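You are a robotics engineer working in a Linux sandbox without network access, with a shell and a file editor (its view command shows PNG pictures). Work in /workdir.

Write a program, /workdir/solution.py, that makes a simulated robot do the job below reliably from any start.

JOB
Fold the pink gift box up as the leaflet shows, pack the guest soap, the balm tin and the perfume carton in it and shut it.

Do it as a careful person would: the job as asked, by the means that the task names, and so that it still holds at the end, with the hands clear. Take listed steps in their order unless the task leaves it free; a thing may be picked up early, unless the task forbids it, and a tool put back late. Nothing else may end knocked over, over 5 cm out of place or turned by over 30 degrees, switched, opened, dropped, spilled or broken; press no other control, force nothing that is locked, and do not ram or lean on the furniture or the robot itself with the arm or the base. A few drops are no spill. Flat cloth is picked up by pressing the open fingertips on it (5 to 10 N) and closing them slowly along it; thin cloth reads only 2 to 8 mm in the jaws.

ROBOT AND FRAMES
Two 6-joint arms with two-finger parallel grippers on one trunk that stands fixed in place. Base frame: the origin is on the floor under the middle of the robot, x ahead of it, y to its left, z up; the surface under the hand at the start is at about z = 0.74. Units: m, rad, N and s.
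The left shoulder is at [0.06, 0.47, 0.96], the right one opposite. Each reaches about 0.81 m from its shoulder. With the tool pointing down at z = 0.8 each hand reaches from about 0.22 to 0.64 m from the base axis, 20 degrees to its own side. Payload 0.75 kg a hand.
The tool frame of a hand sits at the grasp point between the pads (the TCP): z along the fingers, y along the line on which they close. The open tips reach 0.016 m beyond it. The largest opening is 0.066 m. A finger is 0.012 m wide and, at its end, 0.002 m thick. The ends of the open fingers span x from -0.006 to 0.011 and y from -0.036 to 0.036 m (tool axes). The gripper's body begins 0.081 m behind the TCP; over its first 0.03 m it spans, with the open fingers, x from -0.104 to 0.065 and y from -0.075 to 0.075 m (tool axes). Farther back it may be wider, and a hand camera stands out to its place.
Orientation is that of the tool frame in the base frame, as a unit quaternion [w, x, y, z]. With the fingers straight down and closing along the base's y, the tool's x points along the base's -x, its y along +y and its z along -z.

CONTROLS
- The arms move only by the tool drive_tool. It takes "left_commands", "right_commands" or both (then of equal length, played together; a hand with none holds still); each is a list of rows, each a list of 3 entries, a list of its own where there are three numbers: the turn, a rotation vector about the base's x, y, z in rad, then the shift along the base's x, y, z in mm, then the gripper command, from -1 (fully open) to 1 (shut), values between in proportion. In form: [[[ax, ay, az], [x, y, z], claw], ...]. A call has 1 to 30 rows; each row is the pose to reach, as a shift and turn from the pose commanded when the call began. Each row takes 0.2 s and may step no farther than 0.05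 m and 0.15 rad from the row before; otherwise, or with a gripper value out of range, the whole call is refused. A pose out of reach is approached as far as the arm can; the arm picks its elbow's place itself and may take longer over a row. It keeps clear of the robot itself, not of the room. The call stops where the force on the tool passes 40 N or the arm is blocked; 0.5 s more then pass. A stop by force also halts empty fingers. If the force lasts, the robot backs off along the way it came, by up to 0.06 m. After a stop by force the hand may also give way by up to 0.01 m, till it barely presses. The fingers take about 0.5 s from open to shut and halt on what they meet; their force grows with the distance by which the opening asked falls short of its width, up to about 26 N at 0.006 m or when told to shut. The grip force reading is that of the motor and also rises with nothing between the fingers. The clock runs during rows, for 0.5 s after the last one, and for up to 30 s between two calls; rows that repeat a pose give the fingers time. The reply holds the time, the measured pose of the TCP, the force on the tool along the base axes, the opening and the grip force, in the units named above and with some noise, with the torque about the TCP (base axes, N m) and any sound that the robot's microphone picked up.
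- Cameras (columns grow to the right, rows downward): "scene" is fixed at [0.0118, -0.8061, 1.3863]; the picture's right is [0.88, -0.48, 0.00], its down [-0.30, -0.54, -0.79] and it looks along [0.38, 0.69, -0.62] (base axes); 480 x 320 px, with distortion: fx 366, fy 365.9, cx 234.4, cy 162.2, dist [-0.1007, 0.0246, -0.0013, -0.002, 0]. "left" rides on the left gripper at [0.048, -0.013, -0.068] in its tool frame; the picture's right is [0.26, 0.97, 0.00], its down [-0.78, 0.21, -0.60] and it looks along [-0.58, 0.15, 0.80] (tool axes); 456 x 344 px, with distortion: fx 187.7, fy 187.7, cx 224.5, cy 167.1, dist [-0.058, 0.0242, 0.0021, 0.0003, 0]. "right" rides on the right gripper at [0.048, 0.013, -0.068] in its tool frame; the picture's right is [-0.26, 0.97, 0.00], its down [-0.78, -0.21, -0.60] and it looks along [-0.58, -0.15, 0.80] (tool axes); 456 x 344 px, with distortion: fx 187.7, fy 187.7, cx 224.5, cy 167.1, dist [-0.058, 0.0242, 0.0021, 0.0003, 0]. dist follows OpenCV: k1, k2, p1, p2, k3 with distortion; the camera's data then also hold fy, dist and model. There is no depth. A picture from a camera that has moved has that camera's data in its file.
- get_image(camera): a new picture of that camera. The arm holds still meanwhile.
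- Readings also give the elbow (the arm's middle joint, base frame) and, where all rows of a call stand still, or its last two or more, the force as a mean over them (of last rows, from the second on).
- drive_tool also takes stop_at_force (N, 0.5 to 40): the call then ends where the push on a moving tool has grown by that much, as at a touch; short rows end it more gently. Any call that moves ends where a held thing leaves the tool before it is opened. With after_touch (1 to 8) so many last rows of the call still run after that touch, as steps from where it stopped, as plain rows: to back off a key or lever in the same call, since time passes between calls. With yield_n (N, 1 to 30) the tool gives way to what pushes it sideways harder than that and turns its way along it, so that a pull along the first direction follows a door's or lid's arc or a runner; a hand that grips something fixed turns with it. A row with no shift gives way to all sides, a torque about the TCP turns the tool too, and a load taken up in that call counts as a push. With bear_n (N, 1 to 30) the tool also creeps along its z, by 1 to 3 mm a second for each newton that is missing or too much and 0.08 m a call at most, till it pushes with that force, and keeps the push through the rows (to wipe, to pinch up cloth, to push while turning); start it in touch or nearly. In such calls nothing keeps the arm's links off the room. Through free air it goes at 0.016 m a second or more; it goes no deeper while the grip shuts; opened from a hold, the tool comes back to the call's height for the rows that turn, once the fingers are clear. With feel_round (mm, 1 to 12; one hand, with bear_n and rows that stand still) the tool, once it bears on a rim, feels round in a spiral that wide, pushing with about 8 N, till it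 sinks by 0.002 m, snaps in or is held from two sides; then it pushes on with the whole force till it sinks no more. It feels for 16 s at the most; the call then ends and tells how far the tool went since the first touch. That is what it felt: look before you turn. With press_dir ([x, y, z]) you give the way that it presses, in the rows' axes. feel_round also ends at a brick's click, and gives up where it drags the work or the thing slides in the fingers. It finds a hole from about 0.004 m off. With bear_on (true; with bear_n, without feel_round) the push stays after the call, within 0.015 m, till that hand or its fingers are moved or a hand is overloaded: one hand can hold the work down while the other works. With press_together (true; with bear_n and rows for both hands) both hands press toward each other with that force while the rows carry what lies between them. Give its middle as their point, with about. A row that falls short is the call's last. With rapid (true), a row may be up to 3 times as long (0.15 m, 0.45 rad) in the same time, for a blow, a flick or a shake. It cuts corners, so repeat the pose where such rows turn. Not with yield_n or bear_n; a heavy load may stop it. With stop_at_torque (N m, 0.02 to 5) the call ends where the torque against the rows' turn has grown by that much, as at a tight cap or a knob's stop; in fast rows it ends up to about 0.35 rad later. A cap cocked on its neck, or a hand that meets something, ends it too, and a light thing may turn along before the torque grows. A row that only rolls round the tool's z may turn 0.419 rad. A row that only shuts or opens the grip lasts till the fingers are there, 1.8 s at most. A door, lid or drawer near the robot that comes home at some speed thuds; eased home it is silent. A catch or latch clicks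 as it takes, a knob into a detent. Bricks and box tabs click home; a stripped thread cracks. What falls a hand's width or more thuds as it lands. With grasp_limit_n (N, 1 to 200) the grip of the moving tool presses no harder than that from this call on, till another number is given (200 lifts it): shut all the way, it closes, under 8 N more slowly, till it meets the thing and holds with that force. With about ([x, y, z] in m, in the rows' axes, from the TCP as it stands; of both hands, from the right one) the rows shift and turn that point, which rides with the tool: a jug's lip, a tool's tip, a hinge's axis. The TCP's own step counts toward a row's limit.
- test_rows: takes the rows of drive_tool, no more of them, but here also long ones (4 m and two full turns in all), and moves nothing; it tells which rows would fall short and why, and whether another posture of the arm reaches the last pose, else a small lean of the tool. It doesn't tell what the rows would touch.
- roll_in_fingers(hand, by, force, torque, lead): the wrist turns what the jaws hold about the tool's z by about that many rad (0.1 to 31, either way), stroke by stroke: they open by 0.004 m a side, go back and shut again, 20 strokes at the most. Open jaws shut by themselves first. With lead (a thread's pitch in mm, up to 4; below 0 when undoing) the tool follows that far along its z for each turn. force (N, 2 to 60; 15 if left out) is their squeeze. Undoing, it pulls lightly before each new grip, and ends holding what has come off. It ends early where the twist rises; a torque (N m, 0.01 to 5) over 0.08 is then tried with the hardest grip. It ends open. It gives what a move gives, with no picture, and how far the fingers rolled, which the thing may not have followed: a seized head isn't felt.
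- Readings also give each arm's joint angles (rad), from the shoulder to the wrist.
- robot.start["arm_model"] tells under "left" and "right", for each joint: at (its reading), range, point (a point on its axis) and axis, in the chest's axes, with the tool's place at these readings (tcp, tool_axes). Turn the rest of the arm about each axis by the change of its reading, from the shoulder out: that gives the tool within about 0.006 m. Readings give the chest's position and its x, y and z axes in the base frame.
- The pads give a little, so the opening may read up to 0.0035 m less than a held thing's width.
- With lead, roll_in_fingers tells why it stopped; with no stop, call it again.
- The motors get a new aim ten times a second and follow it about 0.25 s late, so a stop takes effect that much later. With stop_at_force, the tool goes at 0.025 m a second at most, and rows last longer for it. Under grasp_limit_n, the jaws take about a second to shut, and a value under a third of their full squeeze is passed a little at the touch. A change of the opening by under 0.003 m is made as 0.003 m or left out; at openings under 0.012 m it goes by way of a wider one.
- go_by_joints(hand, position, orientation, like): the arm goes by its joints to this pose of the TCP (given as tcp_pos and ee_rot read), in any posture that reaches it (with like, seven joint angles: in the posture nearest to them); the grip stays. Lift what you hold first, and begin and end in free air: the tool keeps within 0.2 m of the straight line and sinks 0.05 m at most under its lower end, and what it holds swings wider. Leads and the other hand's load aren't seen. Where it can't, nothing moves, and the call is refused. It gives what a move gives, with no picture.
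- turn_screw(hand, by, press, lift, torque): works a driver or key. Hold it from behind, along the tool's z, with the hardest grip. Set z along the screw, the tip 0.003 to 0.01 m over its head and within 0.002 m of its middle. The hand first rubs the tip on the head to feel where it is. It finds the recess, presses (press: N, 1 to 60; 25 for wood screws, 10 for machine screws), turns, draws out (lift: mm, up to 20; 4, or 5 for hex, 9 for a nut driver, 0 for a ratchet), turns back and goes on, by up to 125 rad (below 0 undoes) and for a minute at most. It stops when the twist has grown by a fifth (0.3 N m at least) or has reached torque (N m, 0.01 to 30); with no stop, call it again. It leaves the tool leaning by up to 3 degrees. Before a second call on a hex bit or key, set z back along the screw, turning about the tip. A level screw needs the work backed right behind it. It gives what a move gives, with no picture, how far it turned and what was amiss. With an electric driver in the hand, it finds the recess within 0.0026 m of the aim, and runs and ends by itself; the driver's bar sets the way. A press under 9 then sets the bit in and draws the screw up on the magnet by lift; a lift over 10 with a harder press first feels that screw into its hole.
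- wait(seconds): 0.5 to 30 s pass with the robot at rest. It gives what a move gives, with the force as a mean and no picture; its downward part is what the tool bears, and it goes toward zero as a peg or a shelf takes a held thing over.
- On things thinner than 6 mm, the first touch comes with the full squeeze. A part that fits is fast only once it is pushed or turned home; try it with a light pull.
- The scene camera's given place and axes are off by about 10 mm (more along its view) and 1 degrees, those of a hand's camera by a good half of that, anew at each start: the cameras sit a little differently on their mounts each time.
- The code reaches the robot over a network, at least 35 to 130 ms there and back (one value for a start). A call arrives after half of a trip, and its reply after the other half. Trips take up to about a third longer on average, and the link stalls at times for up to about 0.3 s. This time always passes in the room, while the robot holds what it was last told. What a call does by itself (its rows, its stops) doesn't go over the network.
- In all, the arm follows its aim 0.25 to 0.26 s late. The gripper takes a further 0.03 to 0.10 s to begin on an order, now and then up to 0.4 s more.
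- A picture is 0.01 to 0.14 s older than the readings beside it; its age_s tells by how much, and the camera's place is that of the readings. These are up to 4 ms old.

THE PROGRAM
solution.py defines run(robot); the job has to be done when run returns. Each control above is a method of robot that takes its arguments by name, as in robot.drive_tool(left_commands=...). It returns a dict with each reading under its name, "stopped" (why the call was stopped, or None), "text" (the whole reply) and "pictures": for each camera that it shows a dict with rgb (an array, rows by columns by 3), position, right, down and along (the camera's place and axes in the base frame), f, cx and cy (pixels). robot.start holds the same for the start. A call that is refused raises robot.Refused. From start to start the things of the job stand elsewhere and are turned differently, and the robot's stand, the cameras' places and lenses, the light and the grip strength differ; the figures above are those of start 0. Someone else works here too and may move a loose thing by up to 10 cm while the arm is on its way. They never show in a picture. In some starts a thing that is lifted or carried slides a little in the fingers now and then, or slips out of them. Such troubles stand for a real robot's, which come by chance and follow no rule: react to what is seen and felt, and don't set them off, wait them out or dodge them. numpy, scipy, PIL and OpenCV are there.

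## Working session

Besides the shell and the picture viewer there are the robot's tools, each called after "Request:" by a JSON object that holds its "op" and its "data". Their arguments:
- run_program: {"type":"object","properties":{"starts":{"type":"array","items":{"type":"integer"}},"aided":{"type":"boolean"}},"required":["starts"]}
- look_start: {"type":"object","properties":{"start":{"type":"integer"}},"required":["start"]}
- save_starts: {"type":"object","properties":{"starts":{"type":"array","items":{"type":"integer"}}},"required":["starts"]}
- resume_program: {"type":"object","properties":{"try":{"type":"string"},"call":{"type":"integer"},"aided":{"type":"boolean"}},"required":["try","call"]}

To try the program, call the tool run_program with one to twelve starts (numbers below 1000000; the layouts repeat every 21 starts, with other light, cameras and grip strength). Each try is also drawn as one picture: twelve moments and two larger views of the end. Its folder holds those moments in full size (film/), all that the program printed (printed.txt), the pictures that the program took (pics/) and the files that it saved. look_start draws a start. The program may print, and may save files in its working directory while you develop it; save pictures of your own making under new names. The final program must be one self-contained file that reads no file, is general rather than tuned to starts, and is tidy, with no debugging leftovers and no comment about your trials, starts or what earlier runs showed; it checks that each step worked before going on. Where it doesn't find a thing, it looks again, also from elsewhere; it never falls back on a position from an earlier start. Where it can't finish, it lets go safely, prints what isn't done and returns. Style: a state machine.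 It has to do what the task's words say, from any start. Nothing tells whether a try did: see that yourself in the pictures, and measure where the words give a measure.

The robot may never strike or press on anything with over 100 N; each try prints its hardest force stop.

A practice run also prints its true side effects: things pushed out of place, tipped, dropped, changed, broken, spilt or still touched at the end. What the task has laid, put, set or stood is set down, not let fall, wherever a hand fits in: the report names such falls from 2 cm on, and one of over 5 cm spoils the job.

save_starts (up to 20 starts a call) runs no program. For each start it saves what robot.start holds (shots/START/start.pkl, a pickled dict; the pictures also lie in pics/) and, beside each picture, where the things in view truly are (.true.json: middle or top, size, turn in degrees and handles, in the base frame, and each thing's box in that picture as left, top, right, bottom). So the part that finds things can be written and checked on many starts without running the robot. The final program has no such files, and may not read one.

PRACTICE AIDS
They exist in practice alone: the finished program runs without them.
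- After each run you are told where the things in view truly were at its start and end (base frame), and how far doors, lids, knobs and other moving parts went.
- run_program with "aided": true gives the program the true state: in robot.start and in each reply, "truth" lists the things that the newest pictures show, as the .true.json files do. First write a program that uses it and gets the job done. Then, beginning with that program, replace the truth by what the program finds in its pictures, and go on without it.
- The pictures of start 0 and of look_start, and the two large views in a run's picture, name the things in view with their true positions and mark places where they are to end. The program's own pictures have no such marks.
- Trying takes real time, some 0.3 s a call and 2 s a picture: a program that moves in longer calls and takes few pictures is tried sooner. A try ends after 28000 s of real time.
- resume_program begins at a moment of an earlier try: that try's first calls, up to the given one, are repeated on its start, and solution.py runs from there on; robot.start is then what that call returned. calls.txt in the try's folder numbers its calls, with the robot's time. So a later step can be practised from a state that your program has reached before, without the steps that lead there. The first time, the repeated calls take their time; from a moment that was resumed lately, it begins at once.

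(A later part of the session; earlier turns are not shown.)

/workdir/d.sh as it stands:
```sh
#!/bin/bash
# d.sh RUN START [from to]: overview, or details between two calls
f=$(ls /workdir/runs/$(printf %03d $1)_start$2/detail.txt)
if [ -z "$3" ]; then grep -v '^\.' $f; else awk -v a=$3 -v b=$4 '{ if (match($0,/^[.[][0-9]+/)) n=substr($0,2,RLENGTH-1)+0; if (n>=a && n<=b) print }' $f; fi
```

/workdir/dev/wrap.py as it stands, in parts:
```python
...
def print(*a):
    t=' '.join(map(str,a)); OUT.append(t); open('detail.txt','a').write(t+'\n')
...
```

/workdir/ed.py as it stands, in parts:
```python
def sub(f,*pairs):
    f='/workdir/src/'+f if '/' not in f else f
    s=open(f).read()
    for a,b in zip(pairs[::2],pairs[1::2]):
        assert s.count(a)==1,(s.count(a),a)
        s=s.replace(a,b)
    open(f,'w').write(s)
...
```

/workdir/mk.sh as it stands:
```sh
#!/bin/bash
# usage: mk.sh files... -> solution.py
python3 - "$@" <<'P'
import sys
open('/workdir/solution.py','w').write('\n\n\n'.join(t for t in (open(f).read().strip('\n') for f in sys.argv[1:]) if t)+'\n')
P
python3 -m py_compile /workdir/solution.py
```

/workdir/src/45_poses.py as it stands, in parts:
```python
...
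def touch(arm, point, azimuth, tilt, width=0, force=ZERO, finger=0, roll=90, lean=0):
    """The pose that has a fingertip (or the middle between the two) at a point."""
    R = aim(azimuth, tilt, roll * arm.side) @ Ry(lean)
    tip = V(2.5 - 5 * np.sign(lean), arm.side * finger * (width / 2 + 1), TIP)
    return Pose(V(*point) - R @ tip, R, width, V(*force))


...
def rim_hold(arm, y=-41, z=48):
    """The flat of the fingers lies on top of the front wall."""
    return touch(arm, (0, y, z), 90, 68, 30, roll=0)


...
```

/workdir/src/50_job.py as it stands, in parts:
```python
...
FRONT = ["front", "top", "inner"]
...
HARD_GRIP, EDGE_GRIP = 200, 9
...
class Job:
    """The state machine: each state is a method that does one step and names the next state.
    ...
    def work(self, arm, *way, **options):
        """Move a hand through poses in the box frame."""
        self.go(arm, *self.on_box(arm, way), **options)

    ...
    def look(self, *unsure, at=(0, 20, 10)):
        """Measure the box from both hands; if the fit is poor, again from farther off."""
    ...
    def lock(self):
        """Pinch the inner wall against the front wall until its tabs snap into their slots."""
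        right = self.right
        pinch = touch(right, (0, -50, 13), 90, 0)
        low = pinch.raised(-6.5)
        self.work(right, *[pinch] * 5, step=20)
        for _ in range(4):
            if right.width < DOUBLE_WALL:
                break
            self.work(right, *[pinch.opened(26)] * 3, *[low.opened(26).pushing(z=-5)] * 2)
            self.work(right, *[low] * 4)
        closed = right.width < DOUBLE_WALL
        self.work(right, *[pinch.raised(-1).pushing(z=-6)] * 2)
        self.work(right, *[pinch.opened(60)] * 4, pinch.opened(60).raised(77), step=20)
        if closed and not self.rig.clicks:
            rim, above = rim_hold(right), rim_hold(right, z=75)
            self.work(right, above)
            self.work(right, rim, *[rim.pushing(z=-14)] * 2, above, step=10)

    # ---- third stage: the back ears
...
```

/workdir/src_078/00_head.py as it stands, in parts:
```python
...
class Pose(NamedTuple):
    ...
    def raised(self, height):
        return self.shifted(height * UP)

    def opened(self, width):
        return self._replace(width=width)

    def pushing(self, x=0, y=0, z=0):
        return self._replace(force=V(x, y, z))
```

```bash
cd /workdir && ./d.sh 79 1053 284 330 | cut -c1-200 | grep -v look: | head -24; cat > dev/x1.py <<'E'
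FROM='079_start1053'; AT='test'
def test(self):
    r=self.right; pinch = touch(r, (0, -50, 13), 90, 0)
    self.work(r,pinch.opened(50).raised(60)); self.work(r,pinch.opened(26))
    for w in (14,11,8,5,2):
        self.work(r,*[pinch.opened(w)]*4)
        print(w,r.width,self.rig.clicks)
    for w in (6,9,12,15,26):
        self.work(r,*[pinch.opened(w)]*4)
        print(w,r.width,self.rig.clicks)
    self.work(r,*[pinch.opened(60)]*3,pinch.opened(60).raised(77))
    self.look(*FRONT)
    return 'done'
Job.test=test
E
./mk.sh src/*.py dev/wrap.py dev/x1.py; cat src/10_arm.py | sed -n 95,238p
```

```text
[284] 571.8 front
.284 hover:1497 r[2.3 -52.9 72.1] e[-0.2 0.1 -1.7] w49.6 |
.285 hovermis 0.001
.286 front:1925 r[2.8 -52.6 23.8] e[0.3 0.4 -0.1] w49.6 |
.287 lock:1991 r[3.6 -50.8 13.7] e[1.1 -0.8 0.8] w8.4 | @=(407,7,4) inner=109
.288 lock:1998 r[4. -51.2 13.4] e[1.5 -1.2 1.5] w8.4 | @=(408,7,4)
.289 lock:1999 r[1.6 -50.7 87.4] e[-0.9 -0.7 -2.5] w29.6 | @=(408,6,4)
.290 lock:2002 r[0.7 -41.1 76.2] e[0.7 -1. -0.9] w29.6 |
.291 lock:2003 r[-0.9 -39.9 75.6] e[-0.9 0.2 -1.6] w29.6 | @=(404,4,4) inner=107
  LOOK err[ 2.8  1.3 -0.2] mis 0.000 front 90/90 top 82/70 inner 95/107 s+ 92/88 s- 88/88 |
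[295] 594.3 front
.295 hover:1497 r[2.8 -53.7 73.9] e[0.3 -0.7 0.1] w49.6 |
.296 hovermis 0.000
.297 front:1925 r[1.1 -52.7 22.7] e[-1.4 0.3 -1.2] w49.6 |
.298 lock:1991 r[2.7 -50.7 12.8] e[0.2 -0.7 -0. ] w8.4 | @=(404,7,4)
.299 lock:1998 r[3. -50.7 12.3] e[0.5 -0.7 0.4] w8.4 | @=(405,8,4)
.300 lock:1999 r[1.9 -49.9 87.2] e[-0.6 0.1 -2.7] w30.4 | @=(404,7,4)
.301 lock:2002 r[0.2 -40.9 75.6] e[0.2 -0.9 -1.5] w30.4 |
.302 lock:2003 r[-1.4 -40.3 76.4] e[-1.4 -0.3 -0.8] w30.4 | @=(401,4,4)
  LOOK err[1.9 1.  0.1] mis 0.000 front 90/90 top 82/70 inner 95/107 s+ 92/88 s- 88/88 |
[306] 616.8 front
.306 hover:1497 r[2. -53.4 72.6] e[-0.5 -0.4 -1.3] w50.0 |
.307 hovermis 0.000
.308 front:1925 r[2.1 -53.4 23.5] e[-0.4 -0.4 -0.4] w50.0 |
        pivots = V(self.shoulder, self.shoulder, elbow, wrist, wrist, wrist)
        return row.joints + np.cross(axes, p + TIP * R[:, 2] - pivots) @ row.force / STIFFNESS

    def pace(self, way, step):
        """How many rows each leg of a way takes."""
        way = [self.goal()._replace(force=self.row.force), *way]
        return [1 + int(max(norm(b.p - a.p) / step, norm(b.force - a.force) / 4,
                            norm(rotvec(b.R @ a.R.T)) / 0.1,
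                            np.abs(self.solve(b.p, b.R)[0] - self.solve(a.p, a.R)[0]).max() / 0.2))
                for a, b in zip(way, way[1:])]

    def rows(self, way, counts):
        """Rows that take the tool in straight lines through the poses."""
        rows, start = [self.row], self.goal()
        for pose, count in zip(way, counts):
            last, end = rows[-1], self.solve(pose.p, pose.R)[0]
            for t in np.arange(1, count + 1) / count:
                R = self.nominal(last.joints + (end - last.joints) * t + self.offset)[1]
                joints, room = self.solve(start.p + (pose.p - start.p) * t, R)
                if room < 0:
                    raise Trouble(f"the {self.name} hand can't reach {pose.p.round()}")
                rows.append(Row(joints, last.width + (pose.width - last.width) * t,
                                last.force + (pose.force - last.force) * t))
            start = pose
        return rows[1:]

    def orders(self, rows):
        """What to send so that the arm follows the rows in spite of its friction.

        The jaws are quicker than the arm, so their orders come a row late; they
        also make no step that is smaller than JAW_STEP.
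        """
        orders, width, before = [], self.jaws, self.row
        for row in rows:
            target = self.loaded(row)
            change = target - self.loaded(before)
            self.lag = np.where(change > 3e-4, LAG[1], np.where(change < -3e-4, LAG[0], self.lag))
            rest = abs(before.width - rows[-1].width)
            if len(orders) == len(rows) - 1:
                width = row.width
            elif abs(before.width - width) > JAW_STEP and not 1e-6 < rest < JAW_STEP:
                width = before.width
            orders.append(Order(target + self.lag, width, row))
            before = row
        return orders

    def shift(self, start, end):
        """Turn and shift of the tool between two sets of commanded angles."""
        (p0, R0), (p1, R1) = self.nominal(start), self.nominal(end)
        return rotvec(R1 @ R0.T), p1 - p0


class Rig:
    """Moves the arms to true poses and takes pictures."""

    def __init__(self, robot):
        self.robot, self.clicks, self.casts = robot, 0, {}
        self.right, self.left = self.arms = Arm("right", robot.start), Arm("left", robot.start)

    def call(self, tool, **arguments):
        """Call one of the robot's controls and take in its readings."""
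        try:
            reply = getattr(self.robot, tool)(**arguments)
        except self.robot.Refused as refusal:
            raise Trouble(f"{tool} was refused: {refusal}") from None
        for arm in self.arms:
            arm.read(reply)
        self.clicks += str(reply.get("heard")).count("click")
        return reply

    def picture(self, arm=None):
        """A view from a hand or the scene camera; a camera's first one tells its colour cast."""
        name = arm.name if arm else "scene"
        picture = self.call("get_image", camera=name)["pictures"][name]
        view = View(picture, arm, self.casts.get(name))
        self.casts.setdefault(name, view.cast)
        return view

    def command(self, arm, joints):
        """Set the arm's commanded pose outright; gives the reason of a stop, if any."""
        p, R = arm.nominal(joints)
        x, y, z, w = Rotation.from_matrix(R).as_quat().tolist()
        reply = self.call("go_by_joints", hand=arm.name, position=((p + TABLE) / 1000).tolist(),
                          orientation=[w, x, y, z],
                          like=np.insert((joints - ELBOW_CRANK) * arm.sign, 2, 0).tolist())
        arm.sent = joints
        return reply["stopped"] or ""

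    def mend(self, stop, moved):
        """A stop makes the robot drop its commands: give them anew after a slip, else give way."""
        for _ in range(5):
            if SLIP in stop:
                stop = max(self.command(arm, arm.sent) for arm in self.arms)
        if stop:
            for arm in self.arms if "force" in stop or SLIP in stop else moved:
                arm.restart(arm.joints)
            raise Trouble(stop)

    def jump(self, arm, pose):
        """Go to a pose by the joints."""
        stop = self.command(arm, arm.solve(pose.p, pose.R)[0])
        arm.restart(arm.sent)
        self.mend(stop, [arm])

    def move(self, ways, step=25, abreast=False, carrying=False, **options):
        """Take each arm of ways through its poses, by step mm a row; abreast, pose by pose."""
        paces = {arm: arm.pace(way, step) for arm, way in ways.items()}
        rows = {arm: arm.rows(way, np.max([*paces.values()], 0) if abreast else paces[arm])
                for arm, way in ways.items()}
        count = max(map(len, rows.values()))
        orders = {arm: arm.orders(r + r[-1:] * (count - len(r))) for arm, r in rows.items()}
        queue, last = [], {arm: arm.sent for arm in ways}
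        for i in range(count):
            shifts = [arm.shift(last[arm], orders[arm][i].joints) for arm in ways]
            parts = 1 + int(max(max(norm(turn) / 0.14, norm(way) / 46) for turn, way in shifts))
            for t in np.arange(1, parts + 1) / parts:
                queue.append({arm: o[i]._replace(joints=last[arm] + (o[i].joints - last[arm]) * t)
                              for arm, o in orders.items()})
            last = {arm: orders[arm][i].joints for arm in ways}
        while queue:
            del queue[:self.send(queue[:30], carrying, options)]

    def send(self, queue, carrying, options):
        """Play up to 30 rows; tell how many of them were played."""
        arms = list(queue[0])
        commands = {
            arm.name + "_commands": [
                [v.tolist() for v in arm.shift(arm.sent, orders[arm].joints)]
                + [float(np.clip(1 - 2 * orders[arm].width / FULL_OPEN, -1, 1))]
                for orders in queue]
            for arm in arms}
        reply = self.call("drive_tool", **commands, **options)
        stop = reply["stopped"] or next((key for key in reply if "out of reach" in key), "")
        played = len(queue)
        if stop:
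            played = min(played, next((int(w) for w in stop.split() if w.isdigit()), played)) or 1
        for arm in arms:
            arm.sent, arm.jaws, arm.row = queue[played - 1][arm]
        self.mend(stop, arms)
        if stop and carrying:
            raise Trouble(stop)
        return played
```

Request:
{"op": "resume_program", "data": {"try": "079_start1053", "call": 283, "aided": true}}

```text
start 1053: the program ran to its end; ended at 606 s after 20 calls; force stops 0; side effects: none; picture: runs/081_start1053/film.png
truly, at the start (base frame, m): pink gift box middle [0.411, -0.049, 0.741], turned 107.0 degrees; guest soap middle [0.396, 0.135, 0.749], turned -68.0 degrees; pink gift box inside top [0.41, -0.05, 0.743], turned 107.0 degrees; balm tin middle [0.52, 0.209, 0.749], turned 92.0 degrees; perfume carton middle [0.378, -0.267, 0.75], turned -158.0 degrees; pink gift box right side middle [0.379, 0.053, 0.741], turned to 0.0 degrees (shut 90.0, open 0.0); pink gift box right back ear middle [0.306, 0.03, 0.741], turned to 0.0 degrees (shut 90.0, open 0.0); pink gift box right front ear middle [0.455, 0.076, 0.741], turned to -0.0 degrees (shut 90.0, open 0.0); pink gift box right lid wing middle [0.238, -0.003, 0.741], turned to 0.0 degrees (shut 90.0, open 0.0); pink gift box left lid wing middle [0.296, -0.187, 0.741], turned to 0.0 degrees (shut 90.0, open 0.0); pink gift box back wall middle [0.338, -0.073, 0.741], turned to -0.0 degrees (shut 90.0, open 0.0); pink gift box left back ear middle [0.371, -0.174, 0.741], turned to 0.0 degrees (shut 90.0, open 0.0); pink gift box lid middle [0.269, -0.094, 0.741], turned to -0.0 degrees (shut 90.0, open 0.0); pink gift box front wall middle [0.485, -0.026, 0.741], turned to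 -0.0 degrees (shut 90.0, open 0.0); pink gift box lid flap middle [0.205, -0.114, 0.741], turned to 0.0 degrees (shut 90.0, open 0.0); pink gift box wall top middle [0.508, -0.019, 0.741], turned to -0.0 degrees (shut 90.0, open 0.0)
truly, at the end (base frame, m): pink gift box middle [0.407, 0.006, 0.742], turned 3.0 degrees; guest soap middle [0.536, 0.402, 0.749], turned -89.0 degrees; pink gift box inside top [0.407, 0.008, 0.743], turned 3.0 degrees; balm tin middle [0.578, 0.302, 0.749], turned 130.0 degrees; perfume carton middle [0.354, -0.296, 0.75], turned 46.0 degrees; pink gift box lid flap middle [0.394, 0.222, 0.742], turned to -0.0 degrees (shut 90.0, open 0.0); pink gift box left lid wing middle [0.302, 0.152, 0.742], turned to 0.1 degrees (shut 90.0, open 0.0); pink gift box lid middle [0.398, 0.155, 0.742], turned to 0.1 degrees (shut 90.0, open 0.0); pink gift box left back ear middle [0.339, 0.062, 0.763], turned to 73.8 degrees (shut 90.0, open 0.0); pink gift box left front ear middle [0.349, -0.051, 0.763], turned to 89.5 degrees (shut 90.0, open 0.0); pink gift box wall top middle [0.411, -0.047, 0.784], turned to 70.3 degrees (shut 90.0, open 0.0); pink gift box right lid wing middle [0.495, 0.163, 0.742], turned to 0.1 degrees (shut 90.0, open 0.0); pink gift box back wall middle [0.403, 0.083, 0.742], turned to -0.2 degrees (shut 90.0, open 0.0); pink gift box front wall middle [0.411, -0.051, 0.762], turned to 89.6 degrees (shut 90.0, open 0.0); pink gift box inner wall middle [0.41, -0.043, 0.765], turned to 107.6 degrees (shut 90.0, open 0.0); pink gift box right back ear middle [0.469, 0.071, 0.763], turned to 70.8 degrees (shut 90.0, open 0.0)
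truly, parts that move: pink gift box right side turns from 90 (shut) to 0 (open) degrees: 0 at the start, 0 to 88.1 on the way, 88 at the end; pink gift box right back ear turns from 90 (shut) to 0 (open) degrees: 0 at the start, 0 to 70.9 on the way, 70.8 at the end; pink gift box right front ear turns from 90 (shut) to 0 (open) degrees: -0 at the start, -0 to -0 on the way, -0 at the end; pink gift box right lid wing turns from 90 (shut) to 0 (open) degrees: 0 at the start, 0 to 0.1 on the way, 0.1 at the end; pink gift box left lid wing turns from 90 (shut) to 0 (open) degrees: 0 at the start, 0 to 0.1 on the way, 0.1 at the end; pink gift box back wall turns from 90 (shut) to 0 (open) degrees: -0 at the start, -0.3 to -0 on the way, -0.2 at the end; pink gift box left back ear turns from 90 (shut) to 0 (open) degrees: 0 at the start, 0 to 73.8 on the way, 73.8 at the end; pink gift box lid turns from 90 (shut) to 0 (open) degrees: -0 at the start, -0 to 0.1 on the way, 0.1 at the end
The box is folded, packed and shut.
calls 304 pics 2 cpu 0 clock 605.8
```

```bash
cd /workdir && ./d.sh 81 1053 280 330 | cut -c1-200; grep -h -B3 -A3 'click' runs/079_start*/detail.txt | grep -E 'lock|roll' | cut -c1-150 | head -60
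```

```text
[284] 572.0 test
.284 test:2313 r[3.1 -51.1 70.6] e[0.6 -1.1 -2.3] w49.6 | @=(407,3,3) front=89 top=71 inner=104 s+=88 s-=88 fe-=90 be+=71 be-=74
.285 test:2313 r[2.5 -51.2 12. ] e[-0. -1.2 -0.9] w26.0 |
.286 test:2315 r[1.9 -51.2 9.8] e[-0.6 -1.2 -3.1] w14.0 | @=(407,5,3)
14 14.0 0
.287 test:2315 r[1.1 -50.4 9.8] e[-1.4 -0.4 -3.1] w12.4 |
11 12.4 0
.288 test:2315 r[2. -51.6 9.2] e[-0.5 -1.6 -3.6] w11.4 |
8 11.4 0
.289 test:2315 r[1.8 -52. 9.2] e[-0.7 -2. -3.6] w8.4 | @=(407,6,3) inner=109
5 8.4 0
.290 test:2315 r[1.8 -52. 9.2] e[-0.7 -2. -3.6] w8.4 |
2 8.4 0
.291 test:2318 r[2. -52.2 9.2] e[-0.5 -2.2 -3.6] w8.4 |
6 8.4 0
.292 test:2318 r[1.9 -50.9 9.2] e[-0.6 -0.9 -3.6] w8.4 | @=(407,7,3)
9 8.4 0
.293 test:2318 r[1.9 -50.9 9.2] e[-0.6 -0.9 -3.6] w12.4 | @=(407,6,3)
12 12.4 0
.294 test:2318 r[2.1 -51. 9.2] e[-0.4 -1. -3.6] w15.4 |
15 15.4 0
.295 test:2318 r[2.1 -51.6 9.2] e[-0.4 -1.6 -3.6] w26.4 |
26 26.4 0
.296 test:2320 r[1.7 -50.5 86.7] e[-0.8 -0.5 -3.2] w60.4 |
.297 look:1527 r[-82. -66.4 173.7] e[1.5 -0.1 1.4] w66.0 l[-67.9 119.9 173.1] e[0.2 0.5 0.2] w66.0 |
  LOOK err[2.5 1.4 0.4] mis 0.000 front 90/90 top 81/70 inner 95/108 fe+ 90/0 |
The box is folded, packed and shut.
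.300 rest:1483 r[-164.7 -337.3 304.5] e[-0.4 -1.7 3.8] w66.0 |
.302 rest:1483 l[-117.1 344.2 308.4] e[-0.5 1.2 4.3] w66.0 |
calls 304 pics 2 cpu 0 clock 605.8
.270 lock:1995 r[-0.4 -50.9 3.3] e[-2.9 -0.9 -3.9] w26.2 | @=(417,-4,3) tilt=0 top=98 inner=57 back=0
.271 lock:1996 r[3.2 -47.6 6.5] e[0.7 2.4 -0.6] w8.1 | @=(420,7,3) tilt=1 front=90 top=74 inner=106 s+=88 s-=88
.272 lock:1998 r[0.4 -52.1 4.9] e[-2.1 -2.1 -7.8] w8.1 | @=(417,3,3) tilt=0
.273 lock:1999 r[0.9 -49.4 86.7] e[-1.6 0.6 -4. ] w29.7 | @=(417,2,3) top=82 inner=97
.300 lock:1998 r[-1.6 -52.3 2.6] e[-4.1 -2.3 -8.4] w8.7 | @=(394,-5,4) tilt=0
.301 lock:1999 r[2.6 -48.3 86.9] e[0.1 1.7 -2.1] w29.6 | top=79 inner=100
.302 lock:2002 r[0.6 -39.2 74.7] e[0.6 0.9 -1.7] w29.6 |
.303 lock:2003 r[-1. -39.9 77.9] e[-1. 0.1 1.6] w29.6 | @=(390,-9,4) top=86 inner=93
.265 lock:1995 r[1.3 -48.7 4.9] e[-1.2 1.3 -0.7] w25.2 | @=(399,5,3) tilt=0 back=0
.266 lock:1996 r[2.9 -47.9 6.5] e[0.4 2.1 0.9] w8.1 | @=(402,13,2) front=90 top=74 inner=107 s+=88 s-=88
.267 lock:1998 r[-1.4 -52.4 3.3] e[-3.9 -2.4 -7.8] w8.1 | @=(398,9,2)
.268 lock:1999 r[2.3 -49.8 87.5] e[-0.2 0.2 -1.7] w30.2 | @=(398,8,2) top=82 inner=97
.391 lock:1991 r[2.4 -50.7 14.4] e[-0.1 -0.7 1.3] w8.2 | @=(403,11,2)
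.392 lock:1998 r[2.4 -49.8 14.9] e[-0.1 0.2 2.8] w8.2 |
.393 lock:1999 r[1.7 -49.4 86.4] e[-0.8 0.6 -3.8] w29.8 | top=81 inner=98
.296 lock:1995 r[-1. -50.4 3.1] e[-3.5 -0.4 -3.4] w26.0 | @=(415,2,3) tilt=0 inner=58 back=0
.297 lock:1996 r[2.5 -46.9 7. ] e[-0. 3.1 0.5] w8.7 | @=(418,14,3) tilt=1 front=90 top=74 inner=106 s+=89
.298 lock:1998 r[-1.8 -51.7 3.1] e[-4.3 -1.7 -8.9] w8.7 | @=(414,8,3) tilt=0 top=76
.299 lock:1999 r[1.5 -48. 88.7] e[-1. 2. -1.3] w29.7 | top=82 inner=97 s-=88
.288 lock:1995 r[1.1 -49.7 2.7] e[-1.4 0.3 -2.9] w25.2 | @=(411,-3,2) tilt=0 inner=58 back=0 s-=90
.289 lock:1996 r[2.1 -48.8 3.8] e[-0.4 1.2 -1.8] w8.4 | @=(412,5,2) front=90 top=73 inner=107 s-=88
.290 lock:1998 r[-1.5 -52.8 2.5] e[-4. -2.8 -8.6] w8.4 | @=(408,1,2)
.291 lock:1999 r[1.9 -49.1 84.3] e[-0.6 0.9 -4.9] w30.2 | top=82 inner=97
.301 lock:1995 r[-1. -51.2 2.6] e[-3.5 -1.2 -3.3] w25.2 | @=(412,2,2) tilt=0 top=97 inner=60 back=0
.302 lock:1996 r[3.2 -49.1 5.5] e[0.7 0.9 -0.3] w8.4 | @=(415,13,2) tilt=1 front=90 top=73 inner=107 s+=88 s-=88
.303 lock:1998 r[-1.8 -54.5 2.6] e[-4.3 -4.5 -8.7] w8.4 | @=(411,7,2) tilt=0
.304 lock:1999 r[1. -48.6 86.6] e[-1.5 1.4 -2.8] w29.5 | top=81 inner=98
.273 lock:1995 r[-0.7 -50.3 2.8] e[-3.2 -0.3 -3.7] w25.1 | @=(406,1,3) tilt=0 back=0
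.274 lock:1996 r[2.6 -46.5 7.6] e[0.1 3.5 1.1] w8.3 | @=(409,12,3) tilt=1 front=90 top=73 inner=107
.275 lock:1998 r[-2.7 -52.6 2.8] e[-5.2 -2.6 -9.2] w8.3 | @=(404,6,3) tilt=0
.276 lock:1999 r[-0.2 -49.1 87.3] e[-2.7 0.9 -2.7] w30.4 | top=81 inner=98 s-=88
```

```bash
cd /workdir && cat > dev/x1.py <<'E'
FROM='079_start1053'; AT='test'
def test(self):
    r=self.right; pinch = touch(r, (0, -50, 13), 90, 0)
    high=pinch.raised(12)
    self.work(r,pinch.opened(50).raised(60)); self.work(r,high.opened(26))
    self.work(r,*[high]*4,grasp_limit_n=7)
    self.work(r,high.pushing(z=-10),step=3)
    self.work(r,high.raised(-6).pushing(z=-10),step=3)
    self.work(r,pinch.pushing(z=-10),step=3)
    print(r.width,self.rig.clicks)
    self.work(r,pinch.raised(6))
    self.work(r,*[pinch.raised(6).opened(60)]*4,pinch.opened(60).raised(77))
    print(r.width,self.rig.clicks)
    self.look(*FRONT)
    return 'done'
Job.test=test
E
./mk.sh src/*.py dev/wrap.py dev/x1.py
```

```text
(no output)
```

Request:
{"op": "resume_program", "data": {"try": "079_start1053", "call": 283, "aided": true}}

```text
start 1053: the program ran to its end; ended at 597 s after 15 calls; force stops 0; side effects: none; picture: runs/082_start1053/film.png
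truly, at the start (base frame, m): pink gift box middle [0.411, -0.049, 0.741], turned 107.0 degrees; guest soap middle [0.396, 0.135, 0.749], turned -68.0 degrees; pink gift box inside top [0.41, -0.05, 0.743], turned 107.0 degrees; balm tin middle [0.52, 0.209, 0.749], turned 92.0 degrees; perfume carton middle [0.378, -0.267, 0.75], turned -158.0 degrees; pink gift box right side middle [0.379, 0.053, 0.741], turned to 0.0 degrees (shut 90.0, open 0.0); pink gift box right back ear middle [0.306, 0.03, 0.741], turned to 0.0 degrees (shut 90.0, open 0.0); pink gift box right front ear middle [0.455, 0.076, 0.741], turned to -0.0 degrees (shut 90.0, open 0.0); pink gift box right lid wing middle [0.238, -0.003, 0.741], turned to 0.0 degrees (shut 90.0, open 0.0); pink gift box left lid wing middle [0.296, -0.187, 0.741], turned to 0.0 degrees (shut 90.0, open 0.0); pink gift box back wall middle [0.338, -0.073, 0.741], turned to -0.0 degrees (shut 90.0, open 0.0); pink gift box left back ear middle [0.371, -0.174, 0.741], turned to 0.0 degrees (shut 90.0, open 0.0); pink gift box lid middle [0.269, -0.094, 0.741], turned to -0.0 degrees (shut 90.0, open 0.0); pink gift box front wall middle [0.485, -0.026, 0.741], turned to -0.0 degrees (shut 90.0, open 0.0); pink gift box lid flap middle [0.205, -0.114, 0.741], turned to 0.0 degrees (shut 90.0, open 0.0); pink gift box wall top middle [0.508, -0.019, 0.741], turned to -0.0 degrees (shut 90.0, open 0.0)
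truly, at the end (base frame, m): pink gift box middle [0.408, 0.005, 0.741], turned 4.0 degrees; guest soap middle [0.536, 0.402, 0.749], turned -89.0 degrees; pink gift box inside top [0.408, 0.007, 0.743], turned 4.0 degrees; balm tin middle [0.578, 0.302, 0.749], turned 130.0 degrees; perfume carton middle [0.354, -0.296, 0.75], turned 46.0 degrees; pink gift box lid flap middle [0.394, 0.222, 0.742], turned to 0.0 degrees (shut 90.0, open 0.0); pink gift box left lid wing middle [0.302, 0.151, 0.742], turned to 0.1 degrees (shut 90.0, open 0.0); pink gift box lid middle [0.398, 0.154, 0.742], turned to 0.0 degrees (shut 90.0, open 0.0); pink gift box left back ear middle [0.339, 0.061, 0.763], turned to 73.8 degrees (shut 90.0, open 0.0); pink gift box left front ear middle [0.349, -0.052, 0.763], turned to 89.5 degrees (shut 90.0, open 0.0); pink gift box wall top middle [0.411, -0.048, 0.784], turned to 71.0 degrees (shut 90.0, open 0.0); pink gift box right lid wing middle [0.495, 0.163, 0.742], turned to 0.1 degrees (shut 90.0, open 0.0); pink gift box back wall middle [0.403, 0.082, 0.742], turned to 0.0 degrees (shut 90.0, open 0.0); pink gift box front wall middle [0.411, -0.052, 0.762], turned to 89.2 degrees (shut 90.0, open 0.0); pink gift box inner wall middle [0.411, -0.043, 0.765], turned to 103.9 degrees (shut 90.0, open 0.0)
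truly, parts that move: pink gift box right side turns from 90 (shut) to 0 (open) degrees: 0 at the start, 0 to 87.9 on the way, 87.8 at the end; pink gift box right back ear turns from 90 (shut) to 0 (open) degrees: 0 at the start, 0 to 70.9 on the way, 70.9 at the end; pink gift box right front ear turns from 90 (shut) to 0 (open) degrees: -0 at the start, -0 to -0 on the way, -0 at the end; pink gift box right lid wing turns from 90 (shut) to 0 (open) degrees: 0 at the start, 0 to 0.1 on the way, 0.1 at the end; pink gift box left lid wing turns from 90 (shut) to 0 (open) degrees: 0 at the start, 0 to 0.1 on the way, 0.1 at the end; pink gift box back wall turns from 90 (shut) to 0 (open) degrees: -0 at the start, -0.1 to 0.1 on the way, 0 at the end; pink gift box left back ear turns from 90 (shut) to 0 (open) degrees: 0 at the start, 0 to 73.8 on the way, 73.8 at the end; pink gift box lid turns from 90 (shut) to 0 (open) degrees: -0 at the start, -0 to 0.1 on the way, 0 at the end
The box is folded, packed and shut.
calls 299 pics 2 cpu 0 clock 597.2
```

```bash
cd /workdir && ./d.sh 82 1053 280 330 | cut -c1-200
```

```text
[284] 572.0 test
.284 test:2314 r[3.1 -51.1 70.6] e[0.6 -1.1 -2.3] w49.6 | @=(407,3,3) front=89 top=71 inner=104 s+=88 s-=88 fe-=90 be+=71 be-=74
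.285 test:2314 r[3.3 -51.1 23.3] e[0.8 -1.1 -1.5] w25.6 |
.286 test:2315 r[2.1 -51.6 20.3] e[-0.4 -1.6 -4.6] w11.0 | @=(407,5,3)
.287 test:2316 r[2.1 -51.6 20.3] e[-0.4 -1.6 -4.6] w11.2 |
.288 test:2317 r[2.1 -51.6 15. ] e[-0.4 -1.6 -3.8] w11.6 |
.289 test:2318 r[0.6 -51. 6.5] e[-1.9 -1. -6.4] w12.4 |
12.4 0
.290 test:2320 r[1.5 -50.1 14.5] e[-1. -0.1 -4.4] w12.2 | @=(408,5,4) tilt=2
.291 test:2321 r[1.6 -49.1 87. ] e[-0.9 0.9 -2.9] w60.0 | tilt=0
60.0 0
.292 look:1527 r[-82.9 -65.4 174.1] e[0.6 1. 1.8] w66.0 l[-67.5 119.6 172.8] e[0.7 0.1 -0.1] w66.0 |
  LOOK err[ 1.9  1.7 -0.6] mis 0.000 front 89/89 top 93/71 inner 95/104 fe+ 90/0 |
The box is folded, packed and shut.
.295 rest:1483 r[-165.1 -335.9 304.7] e[-0.3 -1.1 3.9] w66.0 |
.297 rest:1483 l[-117.4 345.4 307.3] e[-0.7 1.6 3.2] w66.0 |
calls 299 pics 2 cpu 0 clock 597.2
```

```bash
cd /workdir && cat > dev/x1.py <<'E'
FROM='079_start1053'; AT='test'
def test(self):
    r=self.right; pinch = touch(r, (0, -50, 13), 90, 0)
    self.work(r,pinch.opened(50).raised(60)); self.work(r,pinch.opened(26).raised(4))
    self.work(r,*[pinch.raised(4)]*4,grasp_limit_n=200)
    self.work(r,*[pinch.raised(4)]*4,grasp_limit_n=7)
    print(r.width,self.rig.clicks)
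    self.work(r,*[pinch.pushing(z=-12)]*3,step=3)
    print(r.width,self.rig.clicks)
    self.work(r,*[pinch.opened(60)]*4,pinch.opened(60).raised(77))
    print(r.width,self.rig.clicks)
    self.look(*FRONT)
    return 'done'
Job.test=test
E
./mk.sh src/*.py dev/wrap.py dev/x1.py
```

```text
(no output)
```

Request:
{"op": "resume_program", "data": {"try": "079_start1053", "call": 283, "aided": true}}

```text
start 1053: the program ran to its end; ended at 594 s after 13 calls; force stops 0; side effects: none; picture: runs/083_start1053/film.png
truly, at the start (base frame, m): pink gift box middle [0.411, -0.049, 0.741], turned 107.0 degrees; guest soap middle [0.396, 0.135, 0.749], turned -68.0 degrees; pink gift box inside top [0.41, -0.05, 0.743], turned 107.0 degrees; balm tin middle [0.52, 0.209, 0.749], turned 92.0 degrees; perfume carton middle [0.378, -0.267, 0.75], turned -158.0 degrees; pink gift box right side middle [0.379, 0.053, 0.741], turned to 0.0 degrees (shut 90.0, open 0.0); pink gift box right back ear middle [0.306, 0.03, 0.741], turned to 0.0 degrees (shut 90.0, open 0.0); pink gift box right front ear middle [0.455, 0.076, 0.741], turned to -0.0 degrees (shut 90.0, open 0.0); pink gift box right lid wing middle [0.238, -0.003, 0.741], turned to 0.0 degrees (shut 90.0, open 0.0); pink gift box left lid wing middle [0.296, -0.187, 0.741], turned to 0.0 degrees (shut 90.0, open 0.0); pink gift box back wall middle [0.338, -0.073, 0.741], turned to -0.0 degrees (shut 90.0, open 0.0); pink gift box left back ear middle [0.371, -0.174, 0.741], turned to 0.0 degrees (shut 90.0, open 0.0); pink gift box lid middle [0.269, -0.094, 0.741], turned to -0.0 degrees (shut 90.0, open 0.0); pink gift box front wall middle [0.485, -0.026, 0.741], turned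 to -0.0 degrees (shut 90.0, open 0.0); pink gift box lid flap middle [0.205, -0.114, 0.741], turned to 0.0 degrees (shut 90.0, open 0.0); pink gift box wall top middle [0.508, -0.019, 0.741], turned to -0.0 degrees (shut 90.0, open 0.0)
truly, at the end (base frame, m): pink gift box middle [0.406, 0.005, 0.742], turned 3.0 degrees; guest soap middle [0.536, 0.402, 0.749], turned -89.0 degrees; pink gift box inside top [0.406, 0.007, 0.743], turned 3.0 degrees; balm tin middle [0.578, 0.302, 0.749], turned 130.0 degrees; perfume carton middle [0.354, -0.296, 0.75], turned 46.0 degrees; pink gift box lid flap middle [0.393, 0.222, 0.742], turned to -0.0 degrees (shut 90.0, open 0.0); pink gift box left lid wing middle [0.301, 0.151, 0.742], turned to 0.1 degrees (shut 90.0, open 0.0); pink gift box lid middle [0.397, 0.154, 0.742], turned to 0.0 degrees (shut 90.0, open 0.0); pink gift box left back ear middle [0.338, 0.061, 0.762], turned to 73.7 degrees (shut 90.0, open 0.0); pink gift box left front ear middle [0.348, -0.052, 0.763], turned to 89.5 degrees (shut 90.0, open 0.0); pink gift box wall top middle [0.409, -0.048, 0.783], turned to 81.1 degrees (shut 90.0, open 0.0); pink gift box right lid wing middle [0.494, 0.162, 0.742], turned to 0.1 degrees (shut 90.0, open 0.0); pink gift box back wall middle [0.402, 0.082, 0.742], turned to -0.0 degrees (shut 90.0, open 0.0); pink gift box front wall middle [0.41, -0.051, 0.762], turned to 89.3 degrees (shut 90.0, open 0.0); pink gift box inner wall middle [0.409, -0.044, 0.763], turned to 97.7 degrees (shut 90.0, open 0.0)
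truly, parts that move: pink gift box right side turns from 90 (shut) to 0 (open) degrees: 0 at the start, 0 to 88.5 on the way, 88.5 at the end; pink gift box right back ear turns from 90 (shut) to 0 (open) degrees: 0 at the start, 0 to 70.9 on the way, 70.8 at the end; pink gift box right front ear turns from 90 (shut) to 0 (open) degrees: -0 at the start, -0 to -0 on the way, -0 at the end; pink gift box right lid wing turns from 90 (shut) to 0 (open) degrees: 0 at the start, 0 to 0.1 on the way, 0.1 at the end; pink gift box left lid wing turns from 90 (shut) to 0 (open) degrees: 0 at the start, 0 to 0.1 on the way, 0.1 at the end; pink gift box back wall turns from 90 (shut) to 0 (open) degrees: -0 at the start, -0.2 to -0 on the way, -0 at the end; pink gift box left back ear turns from 90 (shut) to 0 (open) degrees: 0 at the start, 0 to 73.8 on the way, 73.7 at the end; pink gift box lid turns from 90 (shut) to 0 (open) degrees: -0 at the start, -0 to -0 on the way, 0 at the end
The box is folded, packed and shut.
calls 297 pics 2 cpu 0 clock 594.3
```

```bash
cd /workdir && ./d.sh 83 1053 280 330 | cut -c1-200
```

```text
[284] 572.0 test
.284 test:2313 r[3.1 -51.1 70.6] e[0.6 -1.1 -2.3] w49.6 | @=(407,3,3) front=89 top=71 inner=104 s+=88 s-=88 fe-=90 be+=71 be-=74
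.285 test:2313 r[2.8 -50.9 16.4] e[0.3 -0.9 -0.4] w26.0 |
.286 test:2314 r[2.6 -51. 15.3] e[0.1 -1. -1.5] w8.4 | @=(407,7,4) inner=109
.287 test:2315 r[2.6 -51. 15.3] e[0.1 -1. -1.5] w8.8 |
8.8 0
   heard click, click
.288 test:2317 r[0.6 -52.6 4.8] e[-1.9 -2.6 -8. ] w8.8 | @=(406,5,3) top=81 inner=99
8.8 2
.289 test:2319 r[1.7 -49.1 86.5] e[-0.8 0.9 -3.4] w60.0 |
60.0 2
.290 look:1527 r[-81.9 -66.2 174.4] e[1.6 0.2 2.1] w66.0 l[-66.9 119.6 173.1] e[1.3 0.2 0.2] w66.0 |
  LOOK err[2.7 1.9 0.3] mis 0.000 front 89/89 top 93/81 inner 96/98 fe+ 90/0 |
The box is folded, packed and shut.
.293 rest:1483 r[-162.9 -335.7 305.7] e[0.1 -0.3 5. ] w66.0 |
.295 rest:1483 l[-117.9 344. 307.5] e[-1.8 0.7 3.4] w66.0 |
calls 297 pics 2 cpu 0 clock 594.3
```

```bash
cd /workdir && cat ed.py && python3 - <<'E'
from ed import *
sub('50_job.py','''        low = pinch.raised(-6.5)
''','''        low, high = pinch.raised(-6.5), pinch.raised(4)
''','''        self.work(right, *[pinch.opened(60)] * 4, pinch.opened(60).raised(77), step=20)
        if closed and not self.rig.clicks:
            rim, above = rim_hold(right), rim_hold(right, z=75)
            self.work(right, above)
            self.work(right, rim, *[rim.pushing(z=-14)] * 2, above, step=10)
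''','''        self.work(right, *[pinch.opened(60)] * 4, high.opened(60), step=20)
        if closed and not self.rig.clicks:
            # Eased jaws that slide down the wall draw the tabs along.
            self.work(right, high.opened(26), *[high] * 4)
            self.work(right, *[high] * 4, grasp_limit_n=7)
            self.work(right, *[pinch.pushing(z=-12)] * 3, step=3)
            self.work(right, *[pinch.opened(60)] * 4)
        self.work(right, pinch.opened(60).raised(77), step=20, grasp_limit_n=HARD_GRIP)
''')
E
for d in runs/0[5-7][0-9]_start*; do grep -H -E "Trouble at '(clear|pack)'" $d/printed.txt 2>/dev/null | sed 's#runs/##; s#/printed.txt##' | cut -c1-120; done | grep -v "^05[0-5]" ; ls -d runs/05[6-9]_start* runs/0[67]*_start* | wc -l
```

```text
def sub(f,*pairs):
    f='/workdir/src/'+f if '/' not in f else f
    s=open(f).read()
    for a,b in zip(pairs[::2],pairs[1::2]):
        assert s.count(a)==1,(s.count(a),a)
        s=s.replace(a,b)
    open(f,'w').write(s)
def between(f,a,b,new):
    f='/workdir/src/'+f if '/' not in f else f
    s=open(f).read(); assert s.count(a)==1,(s.count(a),a)
    i=s.index(a); j=s.index(b,i+len(a)); open(f,'w').write(s[:i]+new+s[j:])
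063_start101:Trouble at 'clear': the balm tin isn't in the fingers
063_start101:Trouble at 'pack': stopped in row 5 (right hand): the held thing left the tool; the commanded pose is now t
063_start103:Trouble at 'clear': the perfume carton isn't in the fingers
063_start105:Trouble at 'pack': the perfume carton isn't in the fingers
063_start106:Trouble at 'clear': the balm tin isn't in the fingers
063_start107:Trouble at 'clear': the guest soap isn't in the fingers
063_start108:Trouble at 'pack': the guest soap isn't in the fingers
063_start109:Trouble at 'pack': stopped in row 7 (left hand): the held thing left the tool; the commanded pose is now th
064_start112:Trouble at 'pack': stopped in row 6 (right hand): the held thing left the tool; the commanded pose is now t
076_start200:Trouble at 'clear': the balm tin isn't in the fingers
076_start202:Trouble at 'clear': the balm tin isn't in the fingers
076_start202:Trouble at 'clear': the balm tin isn't in the fingers
076_start202:Trouble at 'clear': the balm tin isn't in the fingers
076_start202:Trouble at 'clear': the balm tin isn't in the fingers
076_start202:Trouble at 'clear': the left hand can't reach [634.  79.  23.]
076_start203:Trouble at 'pack': the perfume carton isn't in the fingers
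076_start207:Trouble at 'clear': the balm tin isn't in the fingers
121
```

```bash
cd /workdir && cat src/20_model.py | sed -n 95,134p; cat src/40_plan.py
```

```text
        turns, shifts = [Rz(self.values[2])], [V(*self.values[:2], 0)]
        for panel, angle in zip(PANELS[1:], np.radians(self.values[3:])):
            parent, pivot = PANEL_INDEX[panel.parent], panel.corners[0]
            turns.append(turns[parent] @ rot(np.sign(pivot - panel.corners[-1]) * angle))
            shifts.append(shifts[parent] + (turns[parent] - turns[-1]) @ pivot)
        return np.array(turns), np.array(shifts)

    def polygons(self):
        return [panel.corners @ R.T + t for panel, R, t in zip(PANELS, *self.frames())]

    def edges(self):
        """The edge samples in the world, and their panels' axes."""
        turns, shifts = self.frames()
        turns = turns[EDGE_PANEL]
        return np.einsum("nij,nj->ni", turns, EDGE_POINT) + shifts[EDGE_PANEL], turns


Gift = namedtuple("Gift", "name width length height")
SOAP = Gift("guest soap", 42, 66, 19)
CARTON = Gift("perfume carton", 34, 78, 20)
TIN = Gift("balm tin", 44, 44, 19)
GIFTS = SOAP, CARTON, TIN


def gift_corners(gift):
    """The rim of a gift's underside and top in its own frame."""
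    if gift is TIN:
        rim = np.transpose(cs(np.arange(0, 360, 20)))
    else:
        rim = V((-1, -1), (1, -1), (1, 1), (-1, 1))
    return V(*[(x * gift.width / 2, y * gift.length / 2, z)
               for z in (0, gift.height) for x, y in rim])


# The leaflet's board: its foot lies on its own y axis and it leans back toward its x.
LEAFLET = V((0, 210, 0), (0, -210, 0), (134, -210, 265), (134, 210, 265))
# The edge of the platform that carries the arms.
PLATFORM_X, PLATFORM_Z = 177, 93


# ---------------------------------------------------------------- room to work

# Balls (x, y, z, radius in the tool frame) that hold the rail, body, cameras and open fingers.
HAND_BALLS = V(*[(0, y, -80, 28) for y in (-48, -24, 0, 24, 48)],
               (-5, 0, -115, 38), (0, 0, -160, 35), (0, 0, -200, 42),
               (-88, 0, -110, 32), (-50, 0, -118, 15), (50, 13, -72, 15), (50, -13, -72, 15),
               (7, 30, -42, 19), (7, -30, -42, 19), (3, 0, 0, 15))


def hand_balls(pose):
    return HAND_BALLS[:, :3] @ np.swapaxes(pose.R, -1, -2) + pose.p[..., None, :]


def beyond(*gaps):
    """The distance from a solid, given the distances beyond its faces; below 0 inside."""
    return norm(np.maximum(gaps, 0), axis=0) + np.minimum(np.max(gaps, 0), 0)


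def off_platform(points):
    return beyond(points[..., 0] - PLATFORM_X, points[..., 2] - PLATFORM_Z)


def viewpoint(arm, target, distance, tilt=35, spin=0, lean=0, ahead=0):
    """The pose in which the camera sees the target between the fingertips, or ahead of them."""
    R = aim(90 * arm.side, tilt, (90 + spin) * arm.side) @ Ry(lean)
    eye = arm.mount[0]
    return Pose(target - R @ (eye + distance * Ry(-ahead) @ unit(TIP * UP - eye)), R, FULL_OPEN)


class Room:
    """The table's outline and the leaflet's place."""

    def __init__(self, table=None, leaflet=None):
        self.table, self.leaflet = table, leaflet

    def on_table(self, points):
        """How far inside the table's edge the points lie."""
        return -(points[..., :2] @ self.table[:, :2].T + self.table[:, 2]).max(-1)

    def off_leaflet(self, points):
        if self.leaflet is None:
            return np.full(points.shape[:-1], np.inf)
        x, y, z = np.moveaxis((points - self.leaflet * V(1, 1, 0)) @ Rz(self.leaflet[2]), -1, 0)
        depth, half, height = LEAFLET[3]
        off_face = (z * depth - x * height) / np.hypot(depth, height)
        return beyond(off_face, np.abs(y) - half, z - height)

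    def free(self, points):
        """How far the spots under the points are from the table's edge and the leaflet."""
        return np.minimum(self.on_table(points), self.off_leaflet(points * V(1, 1, 0)))

    def margin(self, arm, pose):
        """The room (mm) that a hand has in a pose; a joint near its limit counts as little room."""
        joints, room = arm.solve(pose.p, pose.R)
        balls = hand_balls(pose)
        gaps = np.minimum(off_platform(balls), self.off_leaflet(balls)) - HAND_BALLS[:, 3]
        return np.minimum(gaps.min(-1), np.minimum(200 * room + 8, 130 * (joints[..., 4] - 0.15)))
```

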